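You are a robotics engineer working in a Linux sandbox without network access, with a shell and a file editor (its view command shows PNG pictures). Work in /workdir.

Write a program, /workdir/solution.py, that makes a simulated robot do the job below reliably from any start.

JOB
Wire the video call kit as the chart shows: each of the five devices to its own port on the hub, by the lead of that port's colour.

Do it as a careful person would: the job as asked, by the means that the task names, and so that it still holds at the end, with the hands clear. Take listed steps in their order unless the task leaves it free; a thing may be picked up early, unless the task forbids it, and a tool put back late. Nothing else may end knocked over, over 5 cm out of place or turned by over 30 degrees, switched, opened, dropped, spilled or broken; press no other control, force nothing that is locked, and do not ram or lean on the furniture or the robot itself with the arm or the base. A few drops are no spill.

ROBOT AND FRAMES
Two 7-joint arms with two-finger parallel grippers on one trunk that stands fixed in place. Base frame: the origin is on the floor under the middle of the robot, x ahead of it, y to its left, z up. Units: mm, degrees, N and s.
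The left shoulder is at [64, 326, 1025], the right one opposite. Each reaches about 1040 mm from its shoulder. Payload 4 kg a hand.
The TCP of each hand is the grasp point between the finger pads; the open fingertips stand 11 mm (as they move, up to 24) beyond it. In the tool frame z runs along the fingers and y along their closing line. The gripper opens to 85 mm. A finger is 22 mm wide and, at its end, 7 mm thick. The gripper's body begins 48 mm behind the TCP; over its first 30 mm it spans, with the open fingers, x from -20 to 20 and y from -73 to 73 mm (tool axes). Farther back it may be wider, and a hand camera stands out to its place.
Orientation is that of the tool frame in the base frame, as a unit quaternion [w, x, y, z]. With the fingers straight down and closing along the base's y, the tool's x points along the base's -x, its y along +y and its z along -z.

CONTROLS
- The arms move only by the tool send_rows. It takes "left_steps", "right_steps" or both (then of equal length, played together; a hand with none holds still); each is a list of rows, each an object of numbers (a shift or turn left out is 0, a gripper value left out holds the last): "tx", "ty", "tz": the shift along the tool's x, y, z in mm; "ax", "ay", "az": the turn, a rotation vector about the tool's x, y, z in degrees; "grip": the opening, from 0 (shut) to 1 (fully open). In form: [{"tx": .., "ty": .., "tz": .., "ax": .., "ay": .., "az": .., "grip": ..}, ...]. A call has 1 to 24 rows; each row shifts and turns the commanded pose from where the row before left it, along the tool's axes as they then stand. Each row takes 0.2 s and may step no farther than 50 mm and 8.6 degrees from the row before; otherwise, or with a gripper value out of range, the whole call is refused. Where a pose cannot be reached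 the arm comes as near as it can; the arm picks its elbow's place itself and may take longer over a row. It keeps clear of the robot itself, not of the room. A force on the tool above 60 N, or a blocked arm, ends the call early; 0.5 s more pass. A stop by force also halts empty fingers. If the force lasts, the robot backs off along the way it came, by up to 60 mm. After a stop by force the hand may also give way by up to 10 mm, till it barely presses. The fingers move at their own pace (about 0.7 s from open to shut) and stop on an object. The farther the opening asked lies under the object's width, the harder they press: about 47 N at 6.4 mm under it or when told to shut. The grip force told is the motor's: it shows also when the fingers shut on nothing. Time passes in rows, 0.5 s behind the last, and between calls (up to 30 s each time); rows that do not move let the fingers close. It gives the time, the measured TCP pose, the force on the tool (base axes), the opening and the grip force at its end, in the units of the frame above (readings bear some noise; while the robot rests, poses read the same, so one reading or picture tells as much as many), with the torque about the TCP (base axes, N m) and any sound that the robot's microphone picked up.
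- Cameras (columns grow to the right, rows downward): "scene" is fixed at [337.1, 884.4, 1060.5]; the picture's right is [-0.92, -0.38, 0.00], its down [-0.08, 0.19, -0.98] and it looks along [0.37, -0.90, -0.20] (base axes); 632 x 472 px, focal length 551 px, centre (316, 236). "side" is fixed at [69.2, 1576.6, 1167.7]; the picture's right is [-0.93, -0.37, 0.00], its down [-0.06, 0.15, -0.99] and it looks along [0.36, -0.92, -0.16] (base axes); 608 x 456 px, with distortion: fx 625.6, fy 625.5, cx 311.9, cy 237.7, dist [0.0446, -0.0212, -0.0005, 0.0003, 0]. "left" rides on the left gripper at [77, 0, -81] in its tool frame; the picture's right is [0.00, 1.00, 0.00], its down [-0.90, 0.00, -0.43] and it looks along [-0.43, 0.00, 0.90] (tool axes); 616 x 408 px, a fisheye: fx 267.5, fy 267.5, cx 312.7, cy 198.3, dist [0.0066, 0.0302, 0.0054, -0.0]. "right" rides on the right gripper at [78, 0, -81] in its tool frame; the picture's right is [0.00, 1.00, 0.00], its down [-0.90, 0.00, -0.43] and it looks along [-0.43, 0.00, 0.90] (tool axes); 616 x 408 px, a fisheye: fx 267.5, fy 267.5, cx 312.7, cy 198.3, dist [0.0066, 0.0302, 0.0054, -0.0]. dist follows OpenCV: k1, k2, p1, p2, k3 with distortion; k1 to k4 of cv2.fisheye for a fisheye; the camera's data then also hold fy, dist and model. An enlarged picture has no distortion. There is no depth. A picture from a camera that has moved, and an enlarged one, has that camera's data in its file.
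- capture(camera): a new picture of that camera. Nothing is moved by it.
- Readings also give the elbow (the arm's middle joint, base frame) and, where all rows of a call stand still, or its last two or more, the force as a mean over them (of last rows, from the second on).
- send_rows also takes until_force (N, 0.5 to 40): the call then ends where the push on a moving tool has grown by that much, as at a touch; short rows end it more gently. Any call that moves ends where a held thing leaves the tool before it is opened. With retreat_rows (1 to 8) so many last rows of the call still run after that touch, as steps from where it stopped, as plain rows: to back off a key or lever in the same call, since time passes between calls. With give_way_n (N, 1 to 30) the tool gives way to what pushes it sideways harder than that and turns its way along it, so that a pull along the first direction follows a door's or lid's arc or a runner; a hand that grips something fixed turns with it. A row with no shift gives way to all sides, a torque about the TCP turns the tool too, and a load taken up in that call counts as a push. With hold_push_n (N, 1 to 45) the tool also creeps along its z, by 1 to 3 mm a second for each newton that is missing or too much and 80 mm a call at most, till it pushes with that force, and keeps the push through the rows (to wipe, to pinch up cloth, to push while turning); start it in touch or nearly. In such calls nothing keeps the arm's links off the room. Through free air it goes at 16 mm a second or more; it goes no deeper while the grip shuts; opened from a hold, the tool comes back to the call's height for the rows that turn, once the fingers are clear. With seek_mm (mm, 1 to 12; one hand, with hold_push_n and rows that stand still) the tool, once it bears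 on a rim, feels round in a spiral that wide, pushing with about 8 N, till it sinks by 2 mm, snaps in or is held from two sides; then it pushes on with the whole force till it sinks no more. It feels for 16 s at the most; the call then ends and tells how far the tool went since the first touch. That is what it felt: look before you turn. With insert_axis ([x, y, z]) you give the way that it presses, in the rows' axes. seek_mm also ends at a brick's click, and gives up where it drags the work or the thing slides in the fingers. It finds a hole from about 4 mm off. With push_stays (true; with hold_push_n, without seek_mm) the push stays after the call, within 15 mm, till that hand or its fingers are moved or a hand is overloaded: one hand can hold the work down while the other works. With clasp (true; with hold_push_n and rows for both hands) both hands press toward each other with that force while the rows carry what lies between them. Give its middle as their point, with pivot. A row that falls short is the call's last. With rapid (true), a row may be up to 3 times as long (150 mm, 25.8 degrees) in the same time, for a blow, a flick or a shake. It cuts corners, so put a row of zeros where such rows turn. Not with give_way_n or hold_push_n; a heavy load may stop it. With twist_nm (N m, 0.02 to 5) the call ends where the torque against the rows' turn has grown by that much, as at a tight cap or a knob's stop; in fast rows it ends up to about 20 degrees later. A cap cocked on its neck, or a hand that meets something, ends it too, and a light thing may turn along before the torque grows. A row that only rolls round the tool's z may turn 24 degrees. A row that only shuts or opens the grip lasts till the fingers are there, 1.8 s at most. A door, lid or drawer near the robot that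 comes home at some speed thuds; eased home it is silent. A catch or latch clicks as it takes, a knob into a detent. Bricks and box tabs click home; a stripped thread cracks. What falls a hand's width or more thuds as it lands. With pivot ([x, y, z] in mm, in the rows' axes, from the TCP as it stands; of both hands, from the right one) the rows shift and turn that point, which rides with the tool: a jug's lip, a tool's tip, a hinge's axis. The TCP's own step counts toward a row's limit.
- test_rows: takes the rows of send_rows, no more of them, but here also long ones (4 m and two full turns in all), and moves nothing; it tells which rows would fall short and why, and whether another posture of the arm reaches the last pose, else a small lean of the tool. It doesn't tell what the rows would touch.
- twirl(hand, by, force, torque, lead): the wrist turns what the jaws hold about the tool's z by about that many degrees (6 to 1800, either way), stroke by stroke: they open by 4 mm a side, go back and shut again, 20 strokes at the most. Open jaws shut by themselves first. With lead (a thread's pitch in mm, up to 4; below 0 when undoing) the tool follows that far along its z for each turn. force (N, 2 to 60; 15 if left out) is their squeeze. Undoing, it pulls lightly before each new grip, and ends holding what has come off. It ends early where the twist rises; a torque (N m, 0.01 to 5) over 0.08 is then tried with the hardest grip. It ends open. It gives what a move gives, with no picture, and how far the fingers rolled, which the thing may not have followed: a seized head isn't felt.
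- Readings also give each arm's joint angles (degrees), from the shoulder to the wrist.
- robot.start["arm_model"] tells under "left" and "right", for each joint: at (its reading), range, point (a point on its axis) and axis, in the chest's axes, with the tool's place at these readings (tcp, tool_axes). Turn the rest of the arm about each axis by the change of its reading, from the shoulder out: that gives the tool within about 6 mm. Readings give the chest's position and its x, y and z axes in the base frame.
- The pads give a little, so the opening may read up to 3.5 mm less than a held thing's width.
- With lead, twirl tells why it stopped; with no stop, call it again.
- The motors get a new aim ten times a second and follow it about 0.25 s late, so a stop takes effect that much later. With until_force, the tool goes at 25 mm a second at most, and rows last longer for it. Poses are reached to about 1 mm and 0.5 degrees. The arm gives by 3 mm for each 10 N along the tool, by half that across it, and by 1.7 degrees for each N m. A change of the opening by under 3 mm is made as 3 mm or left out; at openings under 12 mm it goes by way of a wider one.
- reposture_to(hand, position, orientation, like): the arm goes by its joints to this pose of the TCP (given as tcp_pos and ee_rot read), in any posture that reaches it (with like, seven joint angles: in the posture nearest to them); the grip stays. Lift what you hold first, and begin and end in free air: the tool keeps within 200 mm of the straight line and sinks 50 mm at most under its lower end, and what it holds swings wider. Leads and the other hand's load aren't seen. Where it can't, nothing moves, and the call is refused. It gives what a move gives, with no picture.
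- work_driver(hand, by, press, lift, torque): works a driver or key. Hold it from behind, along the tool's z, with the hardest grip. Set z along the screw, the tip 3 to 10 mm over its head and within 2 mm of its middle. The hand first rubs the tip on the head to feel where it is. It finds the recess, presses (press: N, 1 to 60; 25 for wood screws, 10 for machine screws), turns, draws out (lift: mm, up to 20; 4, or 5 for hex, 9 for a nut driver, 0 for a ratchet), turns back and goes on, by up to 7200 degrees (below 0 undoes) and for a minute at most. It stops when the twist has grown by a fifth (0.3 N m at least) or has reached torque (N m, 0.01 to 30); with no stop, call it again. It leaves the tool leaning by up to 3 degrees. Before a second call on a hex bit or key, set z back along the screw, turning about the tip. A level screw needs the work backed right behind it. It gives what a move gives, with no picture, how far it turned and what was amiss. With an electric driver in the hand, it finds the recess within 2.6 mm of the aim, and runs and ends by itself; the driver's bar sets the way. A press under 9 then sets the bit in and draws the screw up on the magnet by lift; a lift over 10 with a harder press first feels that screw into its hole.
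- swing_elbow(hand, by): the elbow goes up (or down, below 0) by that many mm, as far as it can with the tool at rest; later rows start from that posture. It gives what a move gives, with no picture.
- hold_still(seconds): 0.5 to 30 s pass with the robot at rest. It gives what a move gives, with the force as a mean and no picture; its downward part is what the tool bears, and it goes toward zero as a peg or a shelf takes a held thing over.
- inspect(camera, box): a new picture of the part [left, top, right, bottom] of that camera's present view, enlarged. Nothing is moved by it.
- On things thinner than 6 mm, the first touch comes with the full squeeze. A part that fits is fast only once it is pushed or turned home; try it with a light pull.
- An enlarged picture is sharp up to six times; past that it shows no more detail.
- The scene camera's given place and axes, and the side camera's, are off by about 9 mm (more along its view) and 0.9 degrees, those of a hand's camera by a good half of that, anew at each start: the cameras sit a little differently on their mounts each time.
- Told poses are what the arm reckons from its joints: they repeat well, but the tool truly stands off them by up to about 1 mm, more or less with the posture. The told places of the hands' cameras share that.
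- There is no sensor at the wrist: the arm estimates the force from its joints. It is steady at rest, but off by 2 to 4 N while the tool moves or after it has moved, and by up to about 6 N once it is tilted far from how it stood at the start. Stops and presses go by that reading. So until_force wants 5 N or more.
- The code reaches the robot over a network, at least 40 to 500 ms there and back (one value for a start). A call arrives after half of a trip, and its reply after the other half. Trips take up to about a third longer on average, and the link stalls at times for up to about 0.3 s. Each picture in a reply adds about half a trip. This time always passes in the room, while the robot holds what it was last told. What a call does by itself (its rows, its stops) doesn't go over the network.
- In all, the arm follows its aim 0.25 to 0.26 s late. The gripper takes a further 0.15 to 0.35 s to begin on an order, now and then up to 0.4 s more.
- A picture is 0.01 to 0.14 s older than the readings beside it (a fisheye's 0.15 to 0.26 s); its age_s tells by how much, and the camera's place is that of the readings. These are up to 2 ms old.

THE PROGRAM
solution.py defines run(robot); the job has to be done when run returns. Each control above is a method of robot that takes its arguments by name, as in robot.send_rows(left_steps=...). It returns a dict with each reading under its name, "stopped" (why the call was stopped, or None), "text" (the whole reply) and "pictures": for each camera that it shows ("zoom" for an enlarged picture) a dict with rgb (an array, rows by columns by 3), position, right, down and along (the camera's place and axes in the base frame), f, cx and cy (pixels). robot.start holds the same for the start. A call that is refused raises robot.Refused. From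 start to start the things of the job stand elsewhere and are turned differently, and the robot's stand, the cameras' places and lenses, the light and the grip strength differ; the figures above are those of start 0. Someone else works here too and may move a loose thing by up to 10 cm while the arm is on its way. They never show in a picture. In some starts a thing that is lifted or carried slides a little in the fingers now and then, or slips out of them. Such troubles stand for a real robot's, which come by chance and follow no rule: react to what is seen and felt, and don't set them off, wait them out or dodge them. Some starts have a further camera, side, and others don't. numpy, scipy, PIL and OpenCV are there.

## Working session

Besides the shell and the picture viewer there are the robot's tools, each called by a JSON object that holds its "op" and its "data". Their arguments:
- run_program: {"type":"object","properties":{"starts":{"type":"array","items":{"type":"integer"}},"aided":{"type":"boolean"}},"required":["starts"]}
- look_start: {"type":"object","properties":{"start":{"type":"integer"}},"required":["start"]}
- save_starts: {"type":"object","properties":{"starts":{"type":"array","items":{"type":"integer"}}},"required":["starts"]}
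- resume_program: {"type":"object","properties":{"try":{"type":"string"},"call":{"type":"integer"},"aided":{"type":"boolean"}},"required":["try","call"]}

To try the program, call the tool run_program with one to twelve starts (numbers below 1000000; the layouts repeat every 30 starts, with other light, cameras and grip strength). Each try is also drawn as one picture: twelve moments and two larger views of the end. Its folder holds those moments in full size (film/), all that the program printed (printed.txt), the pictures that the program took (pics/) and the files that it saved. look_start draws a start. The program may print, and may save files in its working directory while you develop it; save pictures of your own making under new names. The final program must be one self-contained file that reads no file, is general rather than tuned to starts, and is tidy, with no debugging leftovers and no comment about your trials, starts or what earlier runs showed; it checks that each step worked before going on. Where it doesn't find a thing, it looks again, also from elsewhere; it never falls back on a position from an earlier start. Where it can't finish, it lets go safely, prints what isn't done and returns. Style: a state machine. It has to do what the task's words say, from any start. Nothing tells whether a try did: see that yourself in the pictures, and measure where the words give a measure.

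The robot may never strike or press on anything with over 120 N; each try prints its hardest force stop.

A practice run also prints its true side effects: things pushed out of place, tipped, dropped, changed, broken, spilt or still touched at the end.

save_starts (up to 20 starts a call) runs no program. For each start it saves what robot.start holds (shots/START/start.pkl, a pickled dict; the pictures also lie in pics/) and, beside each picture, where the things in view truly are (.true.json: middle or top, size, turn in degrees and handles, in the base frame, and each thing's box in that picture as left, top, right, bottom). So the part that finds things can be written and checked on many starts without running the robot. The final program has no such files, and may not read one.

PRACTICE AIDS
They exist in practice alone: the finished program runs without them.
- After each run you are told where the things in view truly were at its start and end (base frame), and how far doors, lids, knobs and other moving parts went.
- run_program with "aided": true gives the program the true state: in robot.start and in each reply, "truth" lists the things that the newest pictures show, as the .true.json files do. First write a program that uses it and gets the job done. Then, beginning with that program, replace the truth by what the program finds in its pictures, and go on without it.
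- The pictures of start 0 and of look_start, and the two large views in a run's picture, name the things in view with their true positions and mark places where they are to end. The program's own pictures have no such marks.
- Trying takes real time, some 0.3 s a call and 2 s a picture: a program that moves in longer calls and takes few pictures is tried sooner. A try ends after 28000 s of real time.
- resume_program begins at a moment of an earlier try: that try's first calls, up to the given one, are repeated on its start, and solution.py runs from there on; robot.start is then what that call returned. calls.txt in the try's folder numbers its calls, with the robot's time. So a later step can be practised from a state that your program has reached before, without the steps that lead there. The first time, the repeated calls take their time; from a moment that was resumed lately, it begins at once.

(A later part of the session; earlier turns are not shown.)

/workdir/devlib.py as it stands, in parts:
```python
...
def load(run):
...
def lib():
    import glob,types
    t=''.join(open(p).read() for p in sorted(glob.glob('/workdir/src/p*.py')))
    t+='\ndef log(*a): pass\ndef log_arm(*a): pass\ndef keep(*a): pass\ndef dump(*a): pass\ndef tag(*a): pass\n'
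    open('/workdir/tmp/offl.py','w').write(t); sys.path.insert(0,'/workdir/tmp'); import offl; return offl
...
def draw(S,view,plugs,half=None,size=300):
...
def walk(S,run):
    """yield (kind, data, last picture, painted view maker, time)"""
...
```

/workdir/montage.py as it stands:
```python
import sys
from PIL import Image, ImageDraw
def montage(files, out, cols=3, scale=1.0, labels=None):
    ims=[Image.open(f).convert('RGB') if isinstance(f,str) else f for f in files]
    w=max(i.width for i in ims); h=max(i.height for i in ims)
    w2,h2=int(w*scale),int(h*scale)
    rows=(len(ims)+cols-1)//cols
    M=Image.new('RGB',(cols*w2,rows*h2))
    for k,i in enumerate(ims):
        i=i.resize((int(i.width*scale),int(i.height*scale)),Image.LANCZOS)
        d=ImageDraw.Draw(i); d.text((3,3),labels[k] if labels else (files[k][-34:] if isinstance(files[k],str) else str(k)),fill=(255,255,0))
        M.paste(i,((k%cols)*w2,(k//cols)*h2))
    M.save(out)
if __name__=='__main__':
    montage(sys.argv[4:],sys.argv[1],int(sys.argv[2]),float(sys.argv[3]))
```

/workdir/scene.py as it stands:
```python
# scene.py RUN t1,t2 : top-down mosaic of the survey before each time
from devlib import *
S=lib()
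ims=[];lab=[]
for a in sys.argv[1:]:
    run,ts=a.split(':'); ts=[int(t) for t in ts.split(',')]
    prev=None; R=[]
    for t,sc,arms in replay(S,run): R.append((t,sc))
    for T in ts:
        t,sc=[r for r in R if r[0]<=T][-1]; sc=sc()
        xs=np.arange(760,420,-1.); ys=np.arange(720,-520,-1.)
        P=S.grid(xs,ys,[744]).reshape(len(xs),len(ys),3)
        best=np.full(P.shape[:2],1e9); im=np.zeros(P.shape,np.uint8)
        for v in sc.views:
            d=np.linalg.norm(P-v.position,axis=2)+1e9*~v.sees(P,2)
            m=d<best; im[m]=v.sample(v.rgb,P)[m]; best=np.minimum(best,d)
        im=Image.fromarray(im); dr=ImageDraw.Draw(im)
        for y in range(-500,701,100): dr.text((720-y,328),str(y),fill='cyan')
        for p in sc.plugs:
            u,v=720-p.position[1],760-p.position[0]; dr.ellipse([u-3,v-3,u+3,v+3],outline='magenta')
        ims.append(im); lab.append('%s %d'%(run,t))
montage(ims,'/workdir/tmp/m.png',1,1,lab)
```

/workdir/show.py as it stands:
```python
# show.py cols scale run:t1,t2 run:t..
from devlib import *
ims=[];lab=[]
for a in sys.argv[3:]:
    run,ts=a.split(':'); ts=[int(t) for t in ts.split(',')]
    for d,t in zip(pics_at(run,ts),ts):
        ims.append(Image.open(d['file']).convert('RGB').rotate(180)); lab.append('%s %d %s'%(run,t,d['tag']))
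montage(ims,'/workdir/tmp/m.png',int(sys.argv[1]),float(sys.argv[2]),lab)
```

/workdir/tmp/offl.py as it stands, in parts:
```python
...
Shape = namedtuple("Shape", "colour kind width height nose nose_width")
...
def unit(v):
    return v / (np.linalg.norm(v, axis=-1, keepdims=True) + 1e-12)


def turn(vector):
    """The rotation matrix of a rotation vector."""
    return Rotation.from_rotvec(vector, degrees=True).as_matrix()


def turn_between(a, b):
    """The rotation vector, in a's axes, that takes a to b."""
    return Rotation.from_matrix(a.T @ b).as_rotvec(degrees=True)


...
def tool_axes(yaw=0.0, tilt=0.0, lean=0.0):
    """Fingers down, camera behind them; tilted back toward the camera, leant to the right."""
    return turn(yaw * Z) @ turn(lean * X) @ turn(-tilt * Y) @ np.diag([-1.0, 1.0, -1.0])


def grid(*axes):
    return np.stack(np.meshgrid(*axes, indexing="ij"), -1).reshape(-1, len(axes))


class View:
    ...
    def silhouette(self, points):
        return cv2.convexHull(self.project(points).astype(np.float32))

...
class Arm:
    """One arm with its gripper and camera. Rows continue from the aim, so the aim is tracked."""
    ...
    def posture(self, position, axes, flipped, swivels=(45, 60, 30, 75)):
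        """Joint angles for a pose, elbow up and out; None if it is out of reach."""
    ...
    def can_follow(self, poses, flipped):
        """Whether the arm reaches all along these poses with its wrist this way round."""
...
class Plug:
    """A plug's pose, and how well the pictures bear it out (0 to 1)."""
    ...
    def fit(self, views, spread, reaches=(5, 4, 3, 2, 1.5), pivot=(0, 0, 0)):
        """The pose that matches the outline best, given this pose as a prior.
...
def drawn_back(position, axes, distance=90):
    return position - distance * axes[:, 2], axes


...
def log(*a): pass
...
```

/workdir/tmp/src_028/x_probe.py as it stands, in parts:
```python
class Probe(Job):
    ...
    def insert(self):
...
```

```bash
cd /workdir && cat > ik.py <<'EOF'
from devlib import *
import re,glob
from scipy.spatial.transform import Rotation as Rot
S=lib(); X,Y,Z=np.eye(3)
st=pickle.load(open('/workdir/shots/0/start.pkl','rb')); ARM={n[0]:S.Arm(None,n,st) for n in ('left','right')}
def Rz(a): c,s=np.cos(a),np.sin(a); return np.array([[c,-s,0],[s,c,0],[0,0,1]])
def Ry(a): c,s=np.cos(a),np.sin(a); return np.array([[c,0,s],[0,1,0],[-s,0,c]])
def fk(arm,J):
    a=np.radians(J)*arm.sense; F=np.eye(3); p=arm.shoulder.copy(); ax=[];pt=[]
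    for k,L in enumerate((arm.upper,arm.fore,arm.hand)):
        ax.append(F[:,2]*arm.sense[2*k]); pt.append(p); F=F@Rz(a[2*k]); ax.append(F[:,1]); pt.append(p); F=F@Ry(a[2*k+1]); p=p+L*F[:,2]
    ax.append(F[:,2]*arm.sense[6]); pt.append(p); F=F@Rz(a[6])
    ax=np.array(ax); Jac=np.r_[np.cross(ax,p-np.array(pt)).T/1000,ax.T]
    return p,F@arm.zero_axes,Jac
def follow(arm,J,goal,W=np.ones(7),n=None,k=0.0,trace=None):
    J=np.array(J,float); p0,R0,_=fk(arm,J); rv=Rot.from_matrix(R0.T@goal[1]).as_rotvec()
    n=n or int(max(np.linalg.norm(goal[0]-p0)/7,np.degrees(np.linalg.norm(rv))/3))+1
    for s in list(np.linspace(0,1,n+1)[1:])+[1]:
        p,R,Jac=fk(arm,J); e=np.r_[(p0+s*(goal[0]-p0)-p)/1000,Rot.from_matrix(R0@Rot.from_rotvec(s*rv).as_matrix()@R.T).as_rotvec()]
        A=Jac*W; P=W[:,None]*(A.T@np.linalg.inv(A@A.T+1e-5*np.eye(6)))
        J=J+np.degrees(P@e)
        if trace is not None: trace.append(J.copy())
    return J
def swivel(arm,J):
    a=np.radians(J)*arm.sense; e=Rz(a[0])@Ry(a[1])@Z*arm.upper
    p,R,_=fk(arm,J); w=S.unit(p-arm.hand*R[:,2]-arm.shoulder); up=S.unit(Z-w[2]*w); out=S.turn(-arm.side*90*w)@up
    return np.degrees(np.arctan2(e@out,e@up))
def pairs(pat):
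    out=[]
    for f in sorted(glob.glob('/workdir/runs/%s*/log.txt'%pat)):
        last=None;stt=None
        for l in open(f):
            w=l.split()
            if len(w)>2 and w[1]=='==': stt=w[2]
            m=re.search(r'\. (\w+).* ([lr]) \[.* J \[([^]]*)\]',l)
            if m:
                J=np.array([float(x) for x in m[3].split()])
                if stt=='CARRY' and m[1]=='rows' and last is not None and last[0]==m[2]: out.append((m[2],last[1],J,f[14:26],w[0]))
                last=(m[2],J)
    return out
if __name__=='__main__':
    P=pairs('029'); print(len(P)); E=[]
    for h,a,b,f,t in P:
        arm=ARM[h]; p,R,_=fk(arm,b); c=follow(arm,a,(p,R))
        E.append((swivel(arm,a),swivel(arm,b),swivel(arm,c),b[5],np.abs(c-b).max()))
    E=np.array(E); d=E[:,1]-E[:,2]
    print('swivel real-model: mean %.1f sd %.1f; real change sd %.1f'%(d.mean(),d.std(),(E[:,1]-E[:,0]).std()),np.percentile(np.abs(d),[50,90,99]))
    print('swivel pct',np.percentile(E[:,1],[0,1,5,25,50,75,95,100]),'|J6|',np.percentile(np.abs(E[:,3]),[0,1,5,25,50]))
    for i in np.argsort(-np.abs(d))[:8]: print(P[i][3],P[i][4],P[i][1],P[i][2],E[i])
    arm=ARM['l']
    for z in (1000,1100,1184,1270,1360,1460):
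        for y in (450,300,100):
            print(z,y,end=': ')
            for tilt in (15,30,45,60,70,85):
                J=arm.posture(np.array([600,y,z]),S.tool_axes(0,tilt),False)
                print('    --      ' if J is None else '%3d,%3d,%3d '%(J[1],J[3],J[5]),end='|')
            print()
EOF
./py ik.py
```

```text
964
swivel real-model: mean 0.2 sd 2.8; real change sd 10.5 [0.5 1.6 6.4]
swivel pct [-64.2 -37.4  19.5  38.7  47.   58.1  76.1  96.6] |J6| [ 1.  11.5 40.  56.  67. ]
029_start519 608 [ 105.   33.  105.  117.  -94.   13. -115.] [  97.   25.   65.  101. -118.  -24.  -96.] [-46.7 -27.9 -79.1 -24.   67.9]
029_start510 798 [ 100.   32.  103.  117. -104.   15. -104.] [  96.   23.   69.  105. -111.  -18.  -99.] [-44.9 -26.9 -66.8 -18.   52.5]
029_start519 589 [ -31.   14.  -48.  119. -156.    4.    1.] [ 108.   24.   99.  117. -154.    1.  -52.] [ 12.6 -33.6  -0.3   1.  120. ]
029_start510 782 [ -54.   28.  -71.  118. -153.    3.   16.] [ 102.   21.   95.  116. -176.    3.  -26.] [ 31.1 -29.2   1.5   3.  123.7]
029_start519 641 [  94.   41.   64.   78. -152.  -33.  -73.] [  80.   53.   44.   42. -150.  -57.  -72.] [-42.4 -37.2 -45.9 -57.   10.1]
029_start510 742 [ -30.   70.  -65.   70. -152.  -76.   95.] [ -50.   59.  -79.   97. -152.  -40.   61.] [ 58.9  61.7  54.1 -40.   11.5]
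029_start518 1668 [-32.  36. -64. 103.  80.  72.  36.] [-74.  19. -94. 115.  88.  47.  68.] [36.  26.6 19.  47.   7.1]
029_start510 831 [  87.   45.   54.   66. -150.  -41.  -74.] [  73.   60.   38.   24. -150.  -66.  -68.] [-39.4 -35.  -42.3 -66.    7.7]
1000 450:  40, 84, 67 | 38,101, 46 | 38,117, 29 | 41,130, 30 | 46,136, 44 |    --      |
1000 300:  39, 87, 69 | 37,104, 54 | 37,120, 47 | 40,134, 56 |    --      |    --      |
1000 100:  43, 76, 76 | 40, 93, 66 | 41,108, 66 | 44,119, 77 | 48,125, 89 | 58,129,109 |
1100 450:  35, 70, 81 | 32, 89, 59 | 32,105, 37 | 34,120, 22 | 36,129, 27 | 32,138, 54 |
1100 300:  34, 73, 82 | 31, 91, 64 | 31,108, 51 | 33,124, 49 | 35,132, 56 |    --      |
1100 100:  38, 60, 89 | 35, 80, 76 | 34, 97, 71 | 36,111, 75 | 39,118, 83 | 45,126, 99 |
1184 450:  38, 52, 99 | 29, 74, 71 | 28, 93, 48 | 30,109, 26 | 31,119, 18 | 46,130, 40 |
1184 300:  32, 56, 95 | 28, 77, 75 | 28, 96, 59 | 30,112, 49 | 31,122, 49 | 34,134, 64 |
1184 100:  37, 41,102 | 31, 65, 86 | 30, 85, 77 | 32,101, 76 | 33,110, 80 | 38,120, 92 |
1270 450:     --      | 32, 55, 90 | 25, 77, 61 | 27, 96, 36 | 28,106, 21 | 31,120, 20 |
1270 300:  32, 28,112 | 25, 58, 88 | 24, 80, 69 | 27, 98, 54 | 29,109, 49 | 31,123, 53 |
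1270 100:     --      | 30, 44, 97 | 27, 68, 84 | 28, 87, 79 | 29, 98, 79 | 33,111, 86 |
1360 450:     --      |    --      | 27, 55, 81 | 23, 78, 49 | 25, 91, 32 | 28,106, 12 |
1360 300:     --      | 25, 26,106 | 20, 59, 81 | 23, 81, 62 | 25, 94, 53 | 29,109, 47 |
1360 100:     --      |    --      | 25, 45, 94 | 24, 69, 83 | 26, 82, 80 | 29, 98, 81 |
1460 450:     --      |    --      |    --      | 24, 52, 71 | 27, 69, 54 | 24, 88, 21 |
1460 300:     --      |    --      |    --      | 18, 56, 74 | 20, 72, 61 | 25, 91, 47 |
1460 100:     --      |    --      |    --      | 22, 41, 90 | 22, 60, 83 | 24, 80, 79 |
```

```bash
cd /workdir && cat > ik2.py <<'EOF'
from ik import *
from multiprocessing import Pool
CORD=dict(y=330,g=410,r=440,b=505,w=610)
def case(i):
    g=np.random.default_rng(i); h='lr'[i%2]; arm=ARM[h]; c=g.choice(list('yyggrrbbww'))
    y=g.uniform(-150,600) if h=='l' else g.uniform(-400,200)
    yaw=g.choice([90,90,90,-90])+g.normal()*25
    grip=(np.array([g.uniform(520,670),y,766]),S.tool_axes(yaw,g.choice([8,15,15,25]),0))
    py=g.uniform(-100,550) if h=='l' else g.uniform(-385,250)
    ly=py+g.choice([-1,1])*g.uniform(60,CORD[c]-100)
    return arm,grip,CORD[c],np.clip(ly,-400,600),py,g.uniform(560,620)
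def route(v,grip,cord,ly,py,lx):
    up=S.tool_axes(0,v.get('tilt',70)); touch=np.array([lx+5,ly,740+cord+58]); top=touch+60*Z
    a=[(np.array([622,py,852.]),S.tool_axes(0,15)),(np.array([637,py,802.]),S.tool_axes(0,15))]
    on=S.unit((a[0][0]-touch)*[1,1,0]); start=S.drawn_back(*grip); over=np.array([top[0],grip[0][1],top[2]])
    mid=[(start[0]+v['s']*(over-start[0]),S.tool_axes(0,v['t']))] if 's' in v else []
    return [start,*mid,(over,up),(top,up),(touch,up),(touch+110*(on-Z),up),*a]
def swing(arm,J,drop):
    z0=arm.upper*np.cos(np.radians(J[1]))
    for _ in range(200):
        n=np.linalg.svd(fk(arm,J)[2])[2][-1]; n=n*np.sign(n[1]*J[1]+1e-12)
        J=follow(arm,J+n*1.5,fk(arm,J)[:2],n=1)
        if arm.upper*np.cos(np.radians(J[1]))<z0+drop or np.abs(J[::2]).max()>174: break
    return J
def sim(a):
    i,v=a; arm,grip,*rest=case(i); r=route(v,grip,*rest)
    for fl in (arm.side<0,arm.side>0):
        if arm.can_follow([grip,*r],fl): break
    else: return None
    J=arm.posture(*r[0],fl); T=[]; n=0
    for (p,R),(q,Q) in zip(r,r[1:]):
        for s in np.linspace(0,1,int(np.linalg.norm(q-p)/150)+2)[1:]:
            stop=(p+s*(q-p),R@S.turn(s*S.turn_between(R,Q))); J=follow(arm,J,stop,trace=T)
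            w=arm.posture(*stop,J[5]<0)
            if v.get('spread') and w is not None and abs(w[1])-abs(J[1])>7: J=swing(arm,J,arm.upper*(np.cos(np.radians(w[1]))-np.cos(np.radians(J[1])))); n+=1
    T=np.array(T)
    return np.abs(T[:,5]).min(),(np.abs(T[:,::2])>175).any() or T[:,3].max()>145 or np.abs(T[:,5]).max()>117,min(swivel(arm,j) for j in T[::3]),n,np.abs(T[:,1]).min()
if __name__=='__main__':
  with Pool(8) as pool:
    for v in eval(sys.argv[1]):
        R=pool.map(sim,[(i,v) for i in range(600)]); ok=np.array([r for r in R if r],float)
        print(v,'feasible',len(ok),'J6<12: %d'%(ok[:,0]<12).sum(),'limit %d'%ok[:,1].sum(),'swivel<10: %d'%(ok[:,2]<10).sum(),'J2<5: %d'%(ok[:,4]<5).sum(),'swings %.2f'%ok[:,3].mean(),flush=True)
EOF
nproc; time ./py ik2.py "[{},dict(spread=1),dict(s=.4,t=25),dict(s=.4,t=25,spread=1),dict(s=.5,t=35,spread=1),dict(s=.3,t=15,spread=1),dict(tilt=55,spread=1),dict(tilt=55,s=.4,t=25,spread=1)]"
```

```text
2
{} feasible 411 J6<12: 207 limit 230 swivel<10: 335 J2<5: 274 swings 0.00
{'spread': 1} feasible 411 J6<12: 81 limit 87 swivel<10: 103 J2<5: 53 swings 2.75
{'s': 0.4, 't': 25} feasible 419 J6<12: 143 limit 164 swivel<10: 279 J2<5: 238 swings 0.00
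{'s': 0.4, 't': 25, 'spread': 1} feasible 419 J6<12: 17 limit 21 swivel<10: 63 J2<5: 19 swings 2.00
{'s': 0.5, 't': 35, 'spread': 1} feasible 419 J6<12: 18 limit 37 swivel<10: 50 J2<5: 25 swings 2.23
{'s': 0.3, 't': 15, 'spread': 1} feasible 416 J6<12: 19 limit 13 swivel<10: 48 J2<5: 13 swings 1.91
{'tilt': 55, 'spread': 1} feasible 375 J6<12: 12 limit 67 swivel<10: 69 J2<5: 55 swings 2.07
{'tilt': 55, 's': 0.4, 't': 25, 'spread': 1} feasible 375 J6<12: 6 limit 14 swivel<10: 37 J2<5: 9 swings 1.59
real	2m40.870s
user	5m12.728s
sys	0m0.373s
```

```bash
cd /workdir && ./py - <<'EOF'
s=open('ik2.py').read()
s=s.replace("int(np.linalg.norm(q-p)/150)+2","int(max(np.linalg.norm(q-p)/v.get('c',150),np.linalg.norm(S.turn_between(R,Q))/v.get('a',999)))+2")
s=s.replace("w=arm.posture(*stop,J[5]<0)","w=arm.posture(*stop,J[5]<0,v.get('sw',(45,60,30,75)))")
s=s.replace("abs(J[1])>7","abs(J[1])>v.get('th',7)")
open('ik2.py','w').write(s)
EOF
time ./py ik2.py "[dict(s=.3,t=15,spread=1,a=25),dict(s=.3,t=15,spread=1,a=25,th=4),dict(s=.3,t=15,spread=1,a=25,sw=(60,45,75,30)),dict(s=.3,t=15,spread=1,sw=(60,45,75,30)),dict(s=.3,t=15,spread=1,a=25,th=4,sw=(55,70,40,30)),dict(s=.3,t=15,spread=1,a=25,tilt=62,sw=(60,45,75,30))]"
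```

```text
{'s': 0.3, 't': 15, 'spread': 1, 'a': 25} feasible 416 J6<12: 16 limit 9 swivel<10: 25 J2<5: 9 swings 2.09
{'s': 0.3, 't': 15, 'spread': 1, 'a': 25, 'th': 4} feasible 416 J6<12: 13 limit 7 swivel<10: 10 J2<5: 8 swings 3.15
{'s': 0.3, 't': 15, 'spread': 1, 'a': 25, 'sw': (60, 45, 75, 30)} feasible 416 J6<12: 2 limit 1 swivel<10: 1 J2<5: 1 swings 2.66
{'s': 0.3, 't': 15, 'spread': 1, 'sw': (60, 45, 75, 30)} feasible 416 J6<12: 2 limit 1 swivel<10: 17 J2<5: 1 swings 2.09
{'s': 0.3, 't': 15, 'spread': 1, 'a': 25, 'th': 4, 'sw': (55, 70, 40, 30)} feasible 416 J6<12: 4 limit 3 swivel<10: 2 J2<5: 2 swings 3.71
{'s': 0.3, 't': 15, 'spread': 1, 'a': 25, 'tilt': 62, 'sw': (60, 45, 75, 30)} feasible 409 J6<12: 2 limit 0 swivel<10: 0 J2<5: 0 swings 2.39
real	2m36.846s
user	5m4.303s
sys	0m0.278s
```

```bash
cd /workdir && ./lw 029_start513 1553 1630 | grep -v "rows\|jump" | head; ./lw 029_start513 2002 2135 | grep -v "rows\|jump"| head -30; ./py scene.py 029_start513:1450,1550,2130,2230,2285,2410,2565,2635; cp tmp/m.png tmp/m1.png; ./py show.py 4 0.6 029_start513:1575,1590,2030,2100
```

```text
 1553 == LOOK
 1574 close flat [ 482. -160.3 747.4] yaw -154.6 pitch 0.3 roll -0.3 [[0.72, 0.75], [0.54, 0.32]]
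 1574 grip 33 [-8.8 -0. 26.6] tilt 25 lean 0 cost 14.9
 1574 == GRASP
 1579 touch True short -1.7
 1581 width 21.1
 1582 held white [1.5, -0.5, 0.0, 0.3, 0.0, -1.1] tip [ 1.5 -1. -0. ] score 0.16 w 21.1
 1586 == SURVEY
 1588 SHORT ['right: row 7 (row 7: joint 6 at its end ; short by 33.0 mm and 1.0 degrees)']
 1629 == CHOOSE
 2002 == LOOK
 2022 close flat [ 481.5 -160.2 749. ] yaw -159.5 pitch 4.8 roll -0.0 [[0.83, 0.98], [0.75, 0.84]]
 2022 grip 33 [-9.2 -0. 25.8] tilt 17 lean -7 cost 31.4
 2022 == GRASP
 2026 touch True short -2.1
 2028 width 20.8
 2029 held white [2.3, -0.3, 0.0, -0.2, 0.0, 1.6] tip [2.3 0.3 0. ] score 0.20 w 20.8
 2032 == SURVEY
 2067 == CHOOSE
 2069 == LOOK
 2089 close flat [ 479.4 -159.7 748.8] yaw -155.6 pitch 4.0 roll -0.0 [[0.71, 0.71], [0.54, 0.37]]
 2089 grip 33 [-8.8 -0. 26.6] tilt 25 lean 0 cost 19.0
 2089 == GRASP
 2093 touch True short -1.8
 2095 width 20.8
 2096 held white [1.5, -0.5, 0.0, 0.0, 0.0, -1.4] tip [ 1.5 -1.1 -0. ] score 0.21 w 20.8
 2098 == SURVEY
 2100 SHORT ['right: row 7 (row 7: joint 6 at its end ; short by 33.0 mm and 0.0 degrees)']
 2133 == CHOOSE
 2135 == LOOK
```

View /workdir/tmp/m1.png

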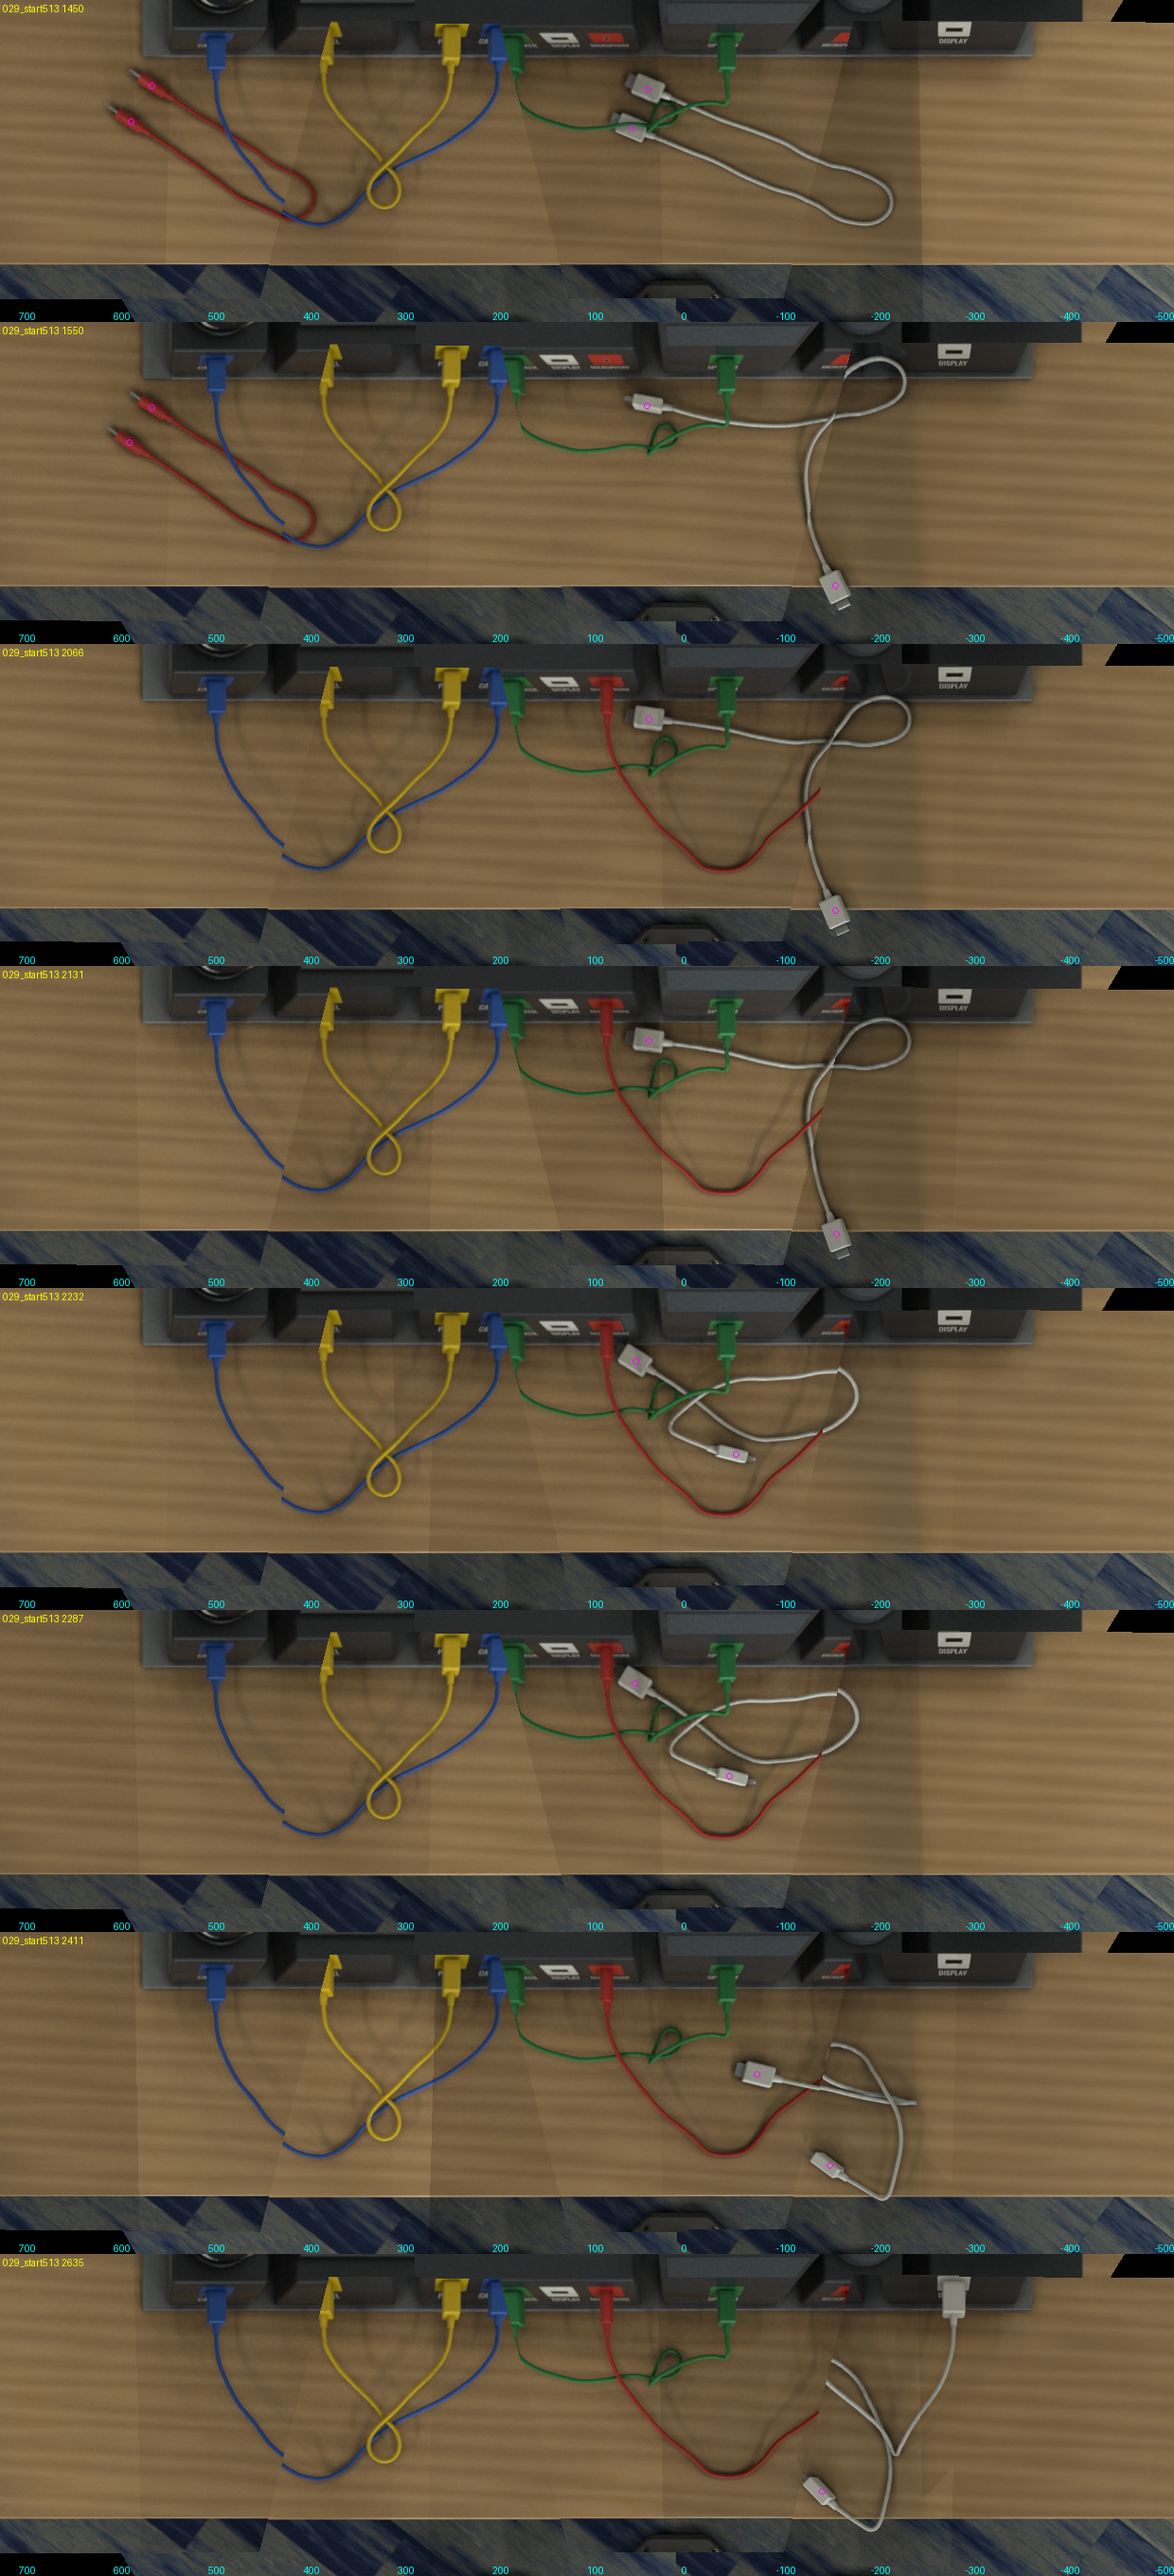

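View /workdir/tmp/m.png

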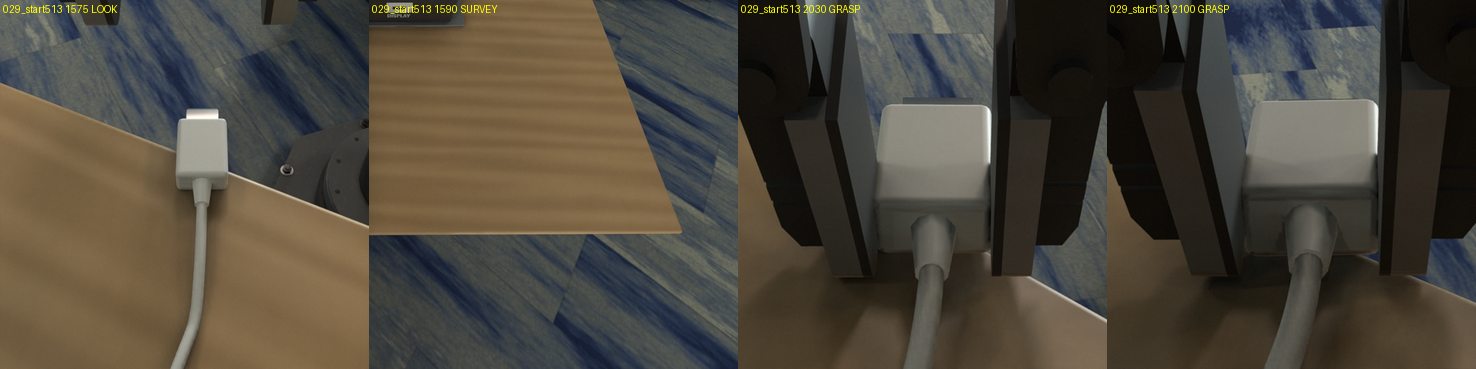

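```bash
cd /workdir && cat > st11.py <<'EOF'
import glob,re
for f in sorted(glob.glob('runs/0[12]*/log.txt')):
    if f[5:8]<'019': continue
    st=None;kind=None;last=None;o=[]
    for l in open(f):
        w=l.split()
        if len(w)<3: continue
        if w[1]=='==': st=w[2]
        if w[1]=='plan' and last!='plan': kind=w[2]
        if w[1]=='held': a=float(re.search(r'score (\S+)',l)[1])
        if w[1]=='wide':
            b=float(re.search(r'score (\S+)',l)[1])
            if max(a,b)<0.62 and not (kind=='replug' and st=='GRASP'): o.append('%s %s %s %.2f/%.2f w%s'%(w[0],st,w[2],a,b,w[-1]))
        last=w[1]
    if o: print(f[5:17],o)
EOF
./py st11.py
```

```text
019_start377 ['1443 GRASP yellow 0.54/0.58 w16.1', '1634 GRASP yellow 0.51/0.48 w16.1']
019_start379 ['146 GRASP green 0.49/0.49 w16.1', '419 GRASP green 0.55/0.53 w16.1', '1021 GRASP white 0.60/0.60 w21.1']
019_start381 ['648 GRASP white 0.32/0.45 w12.0', '810 GRASP white 0.00/0.00 w12.0', '884 GRASP white 0.00/0.00 w12.0']
019_start382 ['1475 GRASP white 0.42/0.48 w21.8', '1533 GRASP white 0.56/0.57 w21.1']
019_start383 ['1615 GRASP white 0.46/0.46 w22.0']
019_start384 ['1389 GRASP white 0.55/0.49 w21.2']
023_start392 ['1324 GRASP white 0.00/0.00 w12.2', '1513 GRASP white 0.00/0.00 w12.2', '1551 GRASP white 0.00/0.00 w12.2', '1627 GRASP white 0.00/0.00 w12.2', '1887 GRASP white 0.00/0.00 w12.2']
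023_start402 ['2754 GRASP white 0.37/0.60 w21.7', '2960 AIM white 0.52/0.53 w20.8']
026_start421 ['924 GRASP blue 0.00/0.00 w11.2']
026_start423 ['268 GRASP green 0.20/0.25 w16.0']
026_start432 ['420 GRASP white 0.59/0.56 w20.7']
027_start452 ['1341 GRASP white 0.00/0.00 w12.0', '1631 GRASP white 0.00/0.00 w12.0', '2257 GRASP white 0.00/0.00 w12.0', '2877 GRASP white 0.00/0.00 w12.0', '2940 GRASP white 0.52/0.45 w12.0', '3103 GRASP white 0.52/0.59 w21.3']
028_start458 ['1071 GRASP red 0.50/0.52 w12.0']
028_start484 ['865 GRASP yellow 0.43/0.39 w16.1', '920 GRASP yellow 0.46/0.43 w16.1', '981 GRASP yellow 0.45/0.41 w16.1', '1323 GRASP yellow 0.43/0.43 w16.1', '1936 GRASP yellow 0.46/0.44 w16.1']
029_start510 ['721 GRASP yellow 0.41/0.38 w15.9']
029_start513 ['329 GRASP green 0.35/0.31 w16.0', '368 AIM green 0.14/0.21 w16.0', '1582 GRASP white 0.16/0.19 w21.1', '2029 GRASP white 0.20/0.31 w20.8', '2096 GRASP white 0.21/0.17 w20.8', '2257 GRASP white 0.00/0.00 w12.0', '2591 GRASP white 0.00/0.00 w12.0']
029_start514 ['2767 GRASP white 0.40/0.39 w22.4']
029_start522 ['1138 GRASP white 0.43/0.23 w21.6', '2218 GRASP white 0.44/0.46 w21.1']
```

```bash
cd /workdir && ./py show.py 6 0.4 019_start381:648,810 023_start392:1324,1551 026_start421:924 026_start423:268 027_start452:1341,1631,2257 029_start510:721 029_start513:329,368,2257,2591 029_start514:2767 029_start522:1138,2218 019_start383:1615
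```

```text
(no output)
```

View /workdir/tmp/m.png

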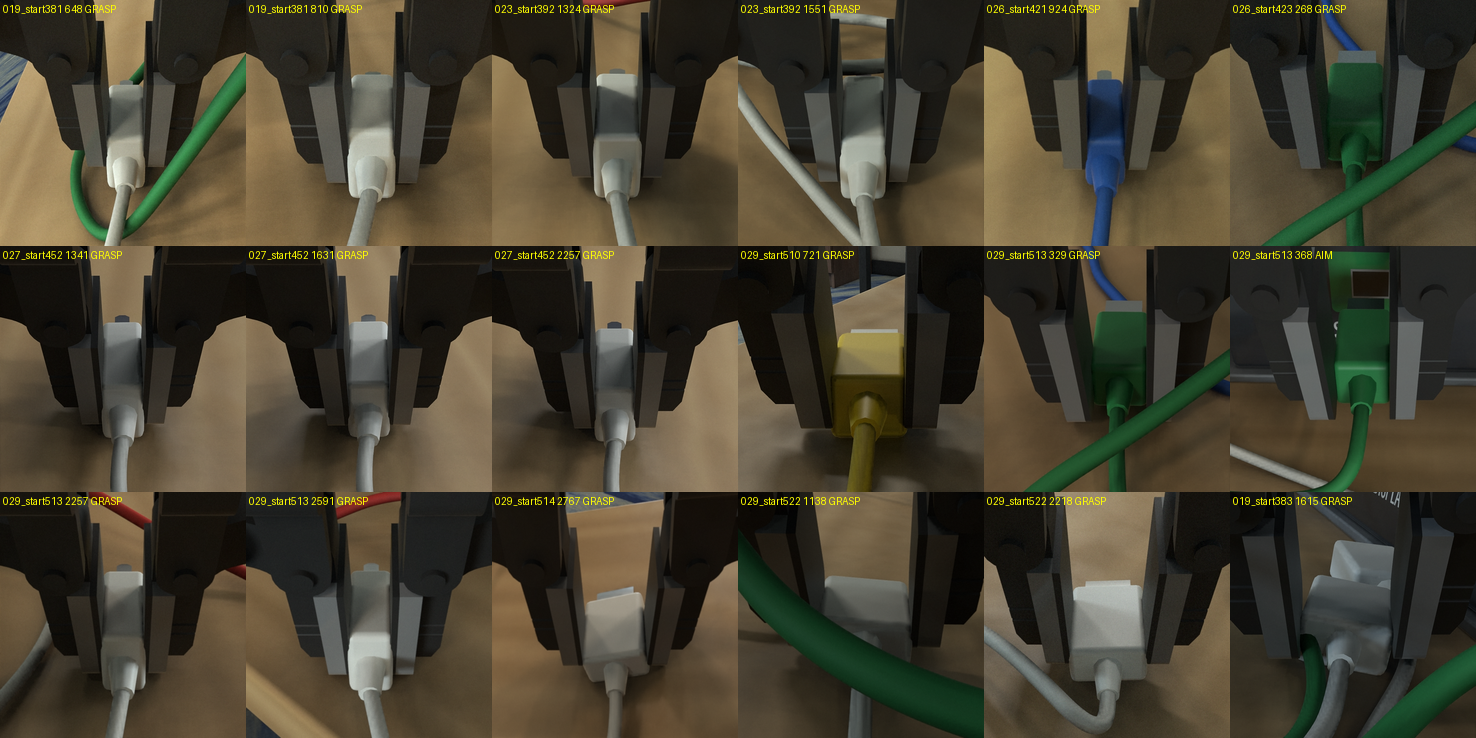

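```bash
cd /workdir && cat > tmp/held4.py <<'EOF'
import sys; sys.path.insert(0,'/workdir')
from devlib import *
S=lib(); ims=[];lab=[]
for a in sys.argv[1:]:
    run,ts=a.split(':'); ts=[int(t) for t in ts.split(',')]
    for k,d,last,view,t in walk(S,run):
        if k=='held' and min(abs(t-T) for T in ts)<3:
            v=view(); p=S.Plug(S.Shape(*d['shape']),d['position'],d['axes']); pos,ax=last['pose']
            v.blind=[v.silhouette(pos+S.grid([-11,11],s*(last['opening']/2+np.array([-0.5,7])),[-14,S.TIP])@ax.T) for s in (-1,1)]
            f=p.fit([v],(5,3,0.2,4,0.3,3),(3,2,1.5,1.5))
            ims.append(draw(S,v,[f]).rotate(180)); lab.append('%s %d %.2f'%(run,t,f.score))
            ims.append(Image.fromarray((v.maps[p.colour]*255).astype(np.uint8)).convert('RGB').rotate(180)); lab.append('map')
montage(ims,'/workdir/tmp/m.png',4,0.6,lab)
EOF
./py tmp/held4.py 029_start513:329,368,1582 026_start423:268; grep -h "^ *\(32[0-9]\|36[0-9]\) \(grip\|held\|wide\|close\)" runs/029_start513/log.txt
```

```text
  329 held green [-0.7, -0.7, -0.0, 0.8, -0.0, -0.7] tip [-0.7 -1.1 -0. ] score 0.35 w 16.0
  329 wide green [-0.6, -0.3, -0.5, 0.2, -1.1, -0.4] tip [-0.6 -0.6  0.1] score 0.31 w 16.0
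  368 held green [2.1, 0.8, 0.3, 0.3, 0.0, -0.2] tip [2.1 0.8 0.3] score 0.14 w 16.0
  368 wide green [3.6, 0.7, 2.1, 0.6, 0.8, -1.0] tip [3.6 0.1 1.7] score 0.21 w 16.0
```

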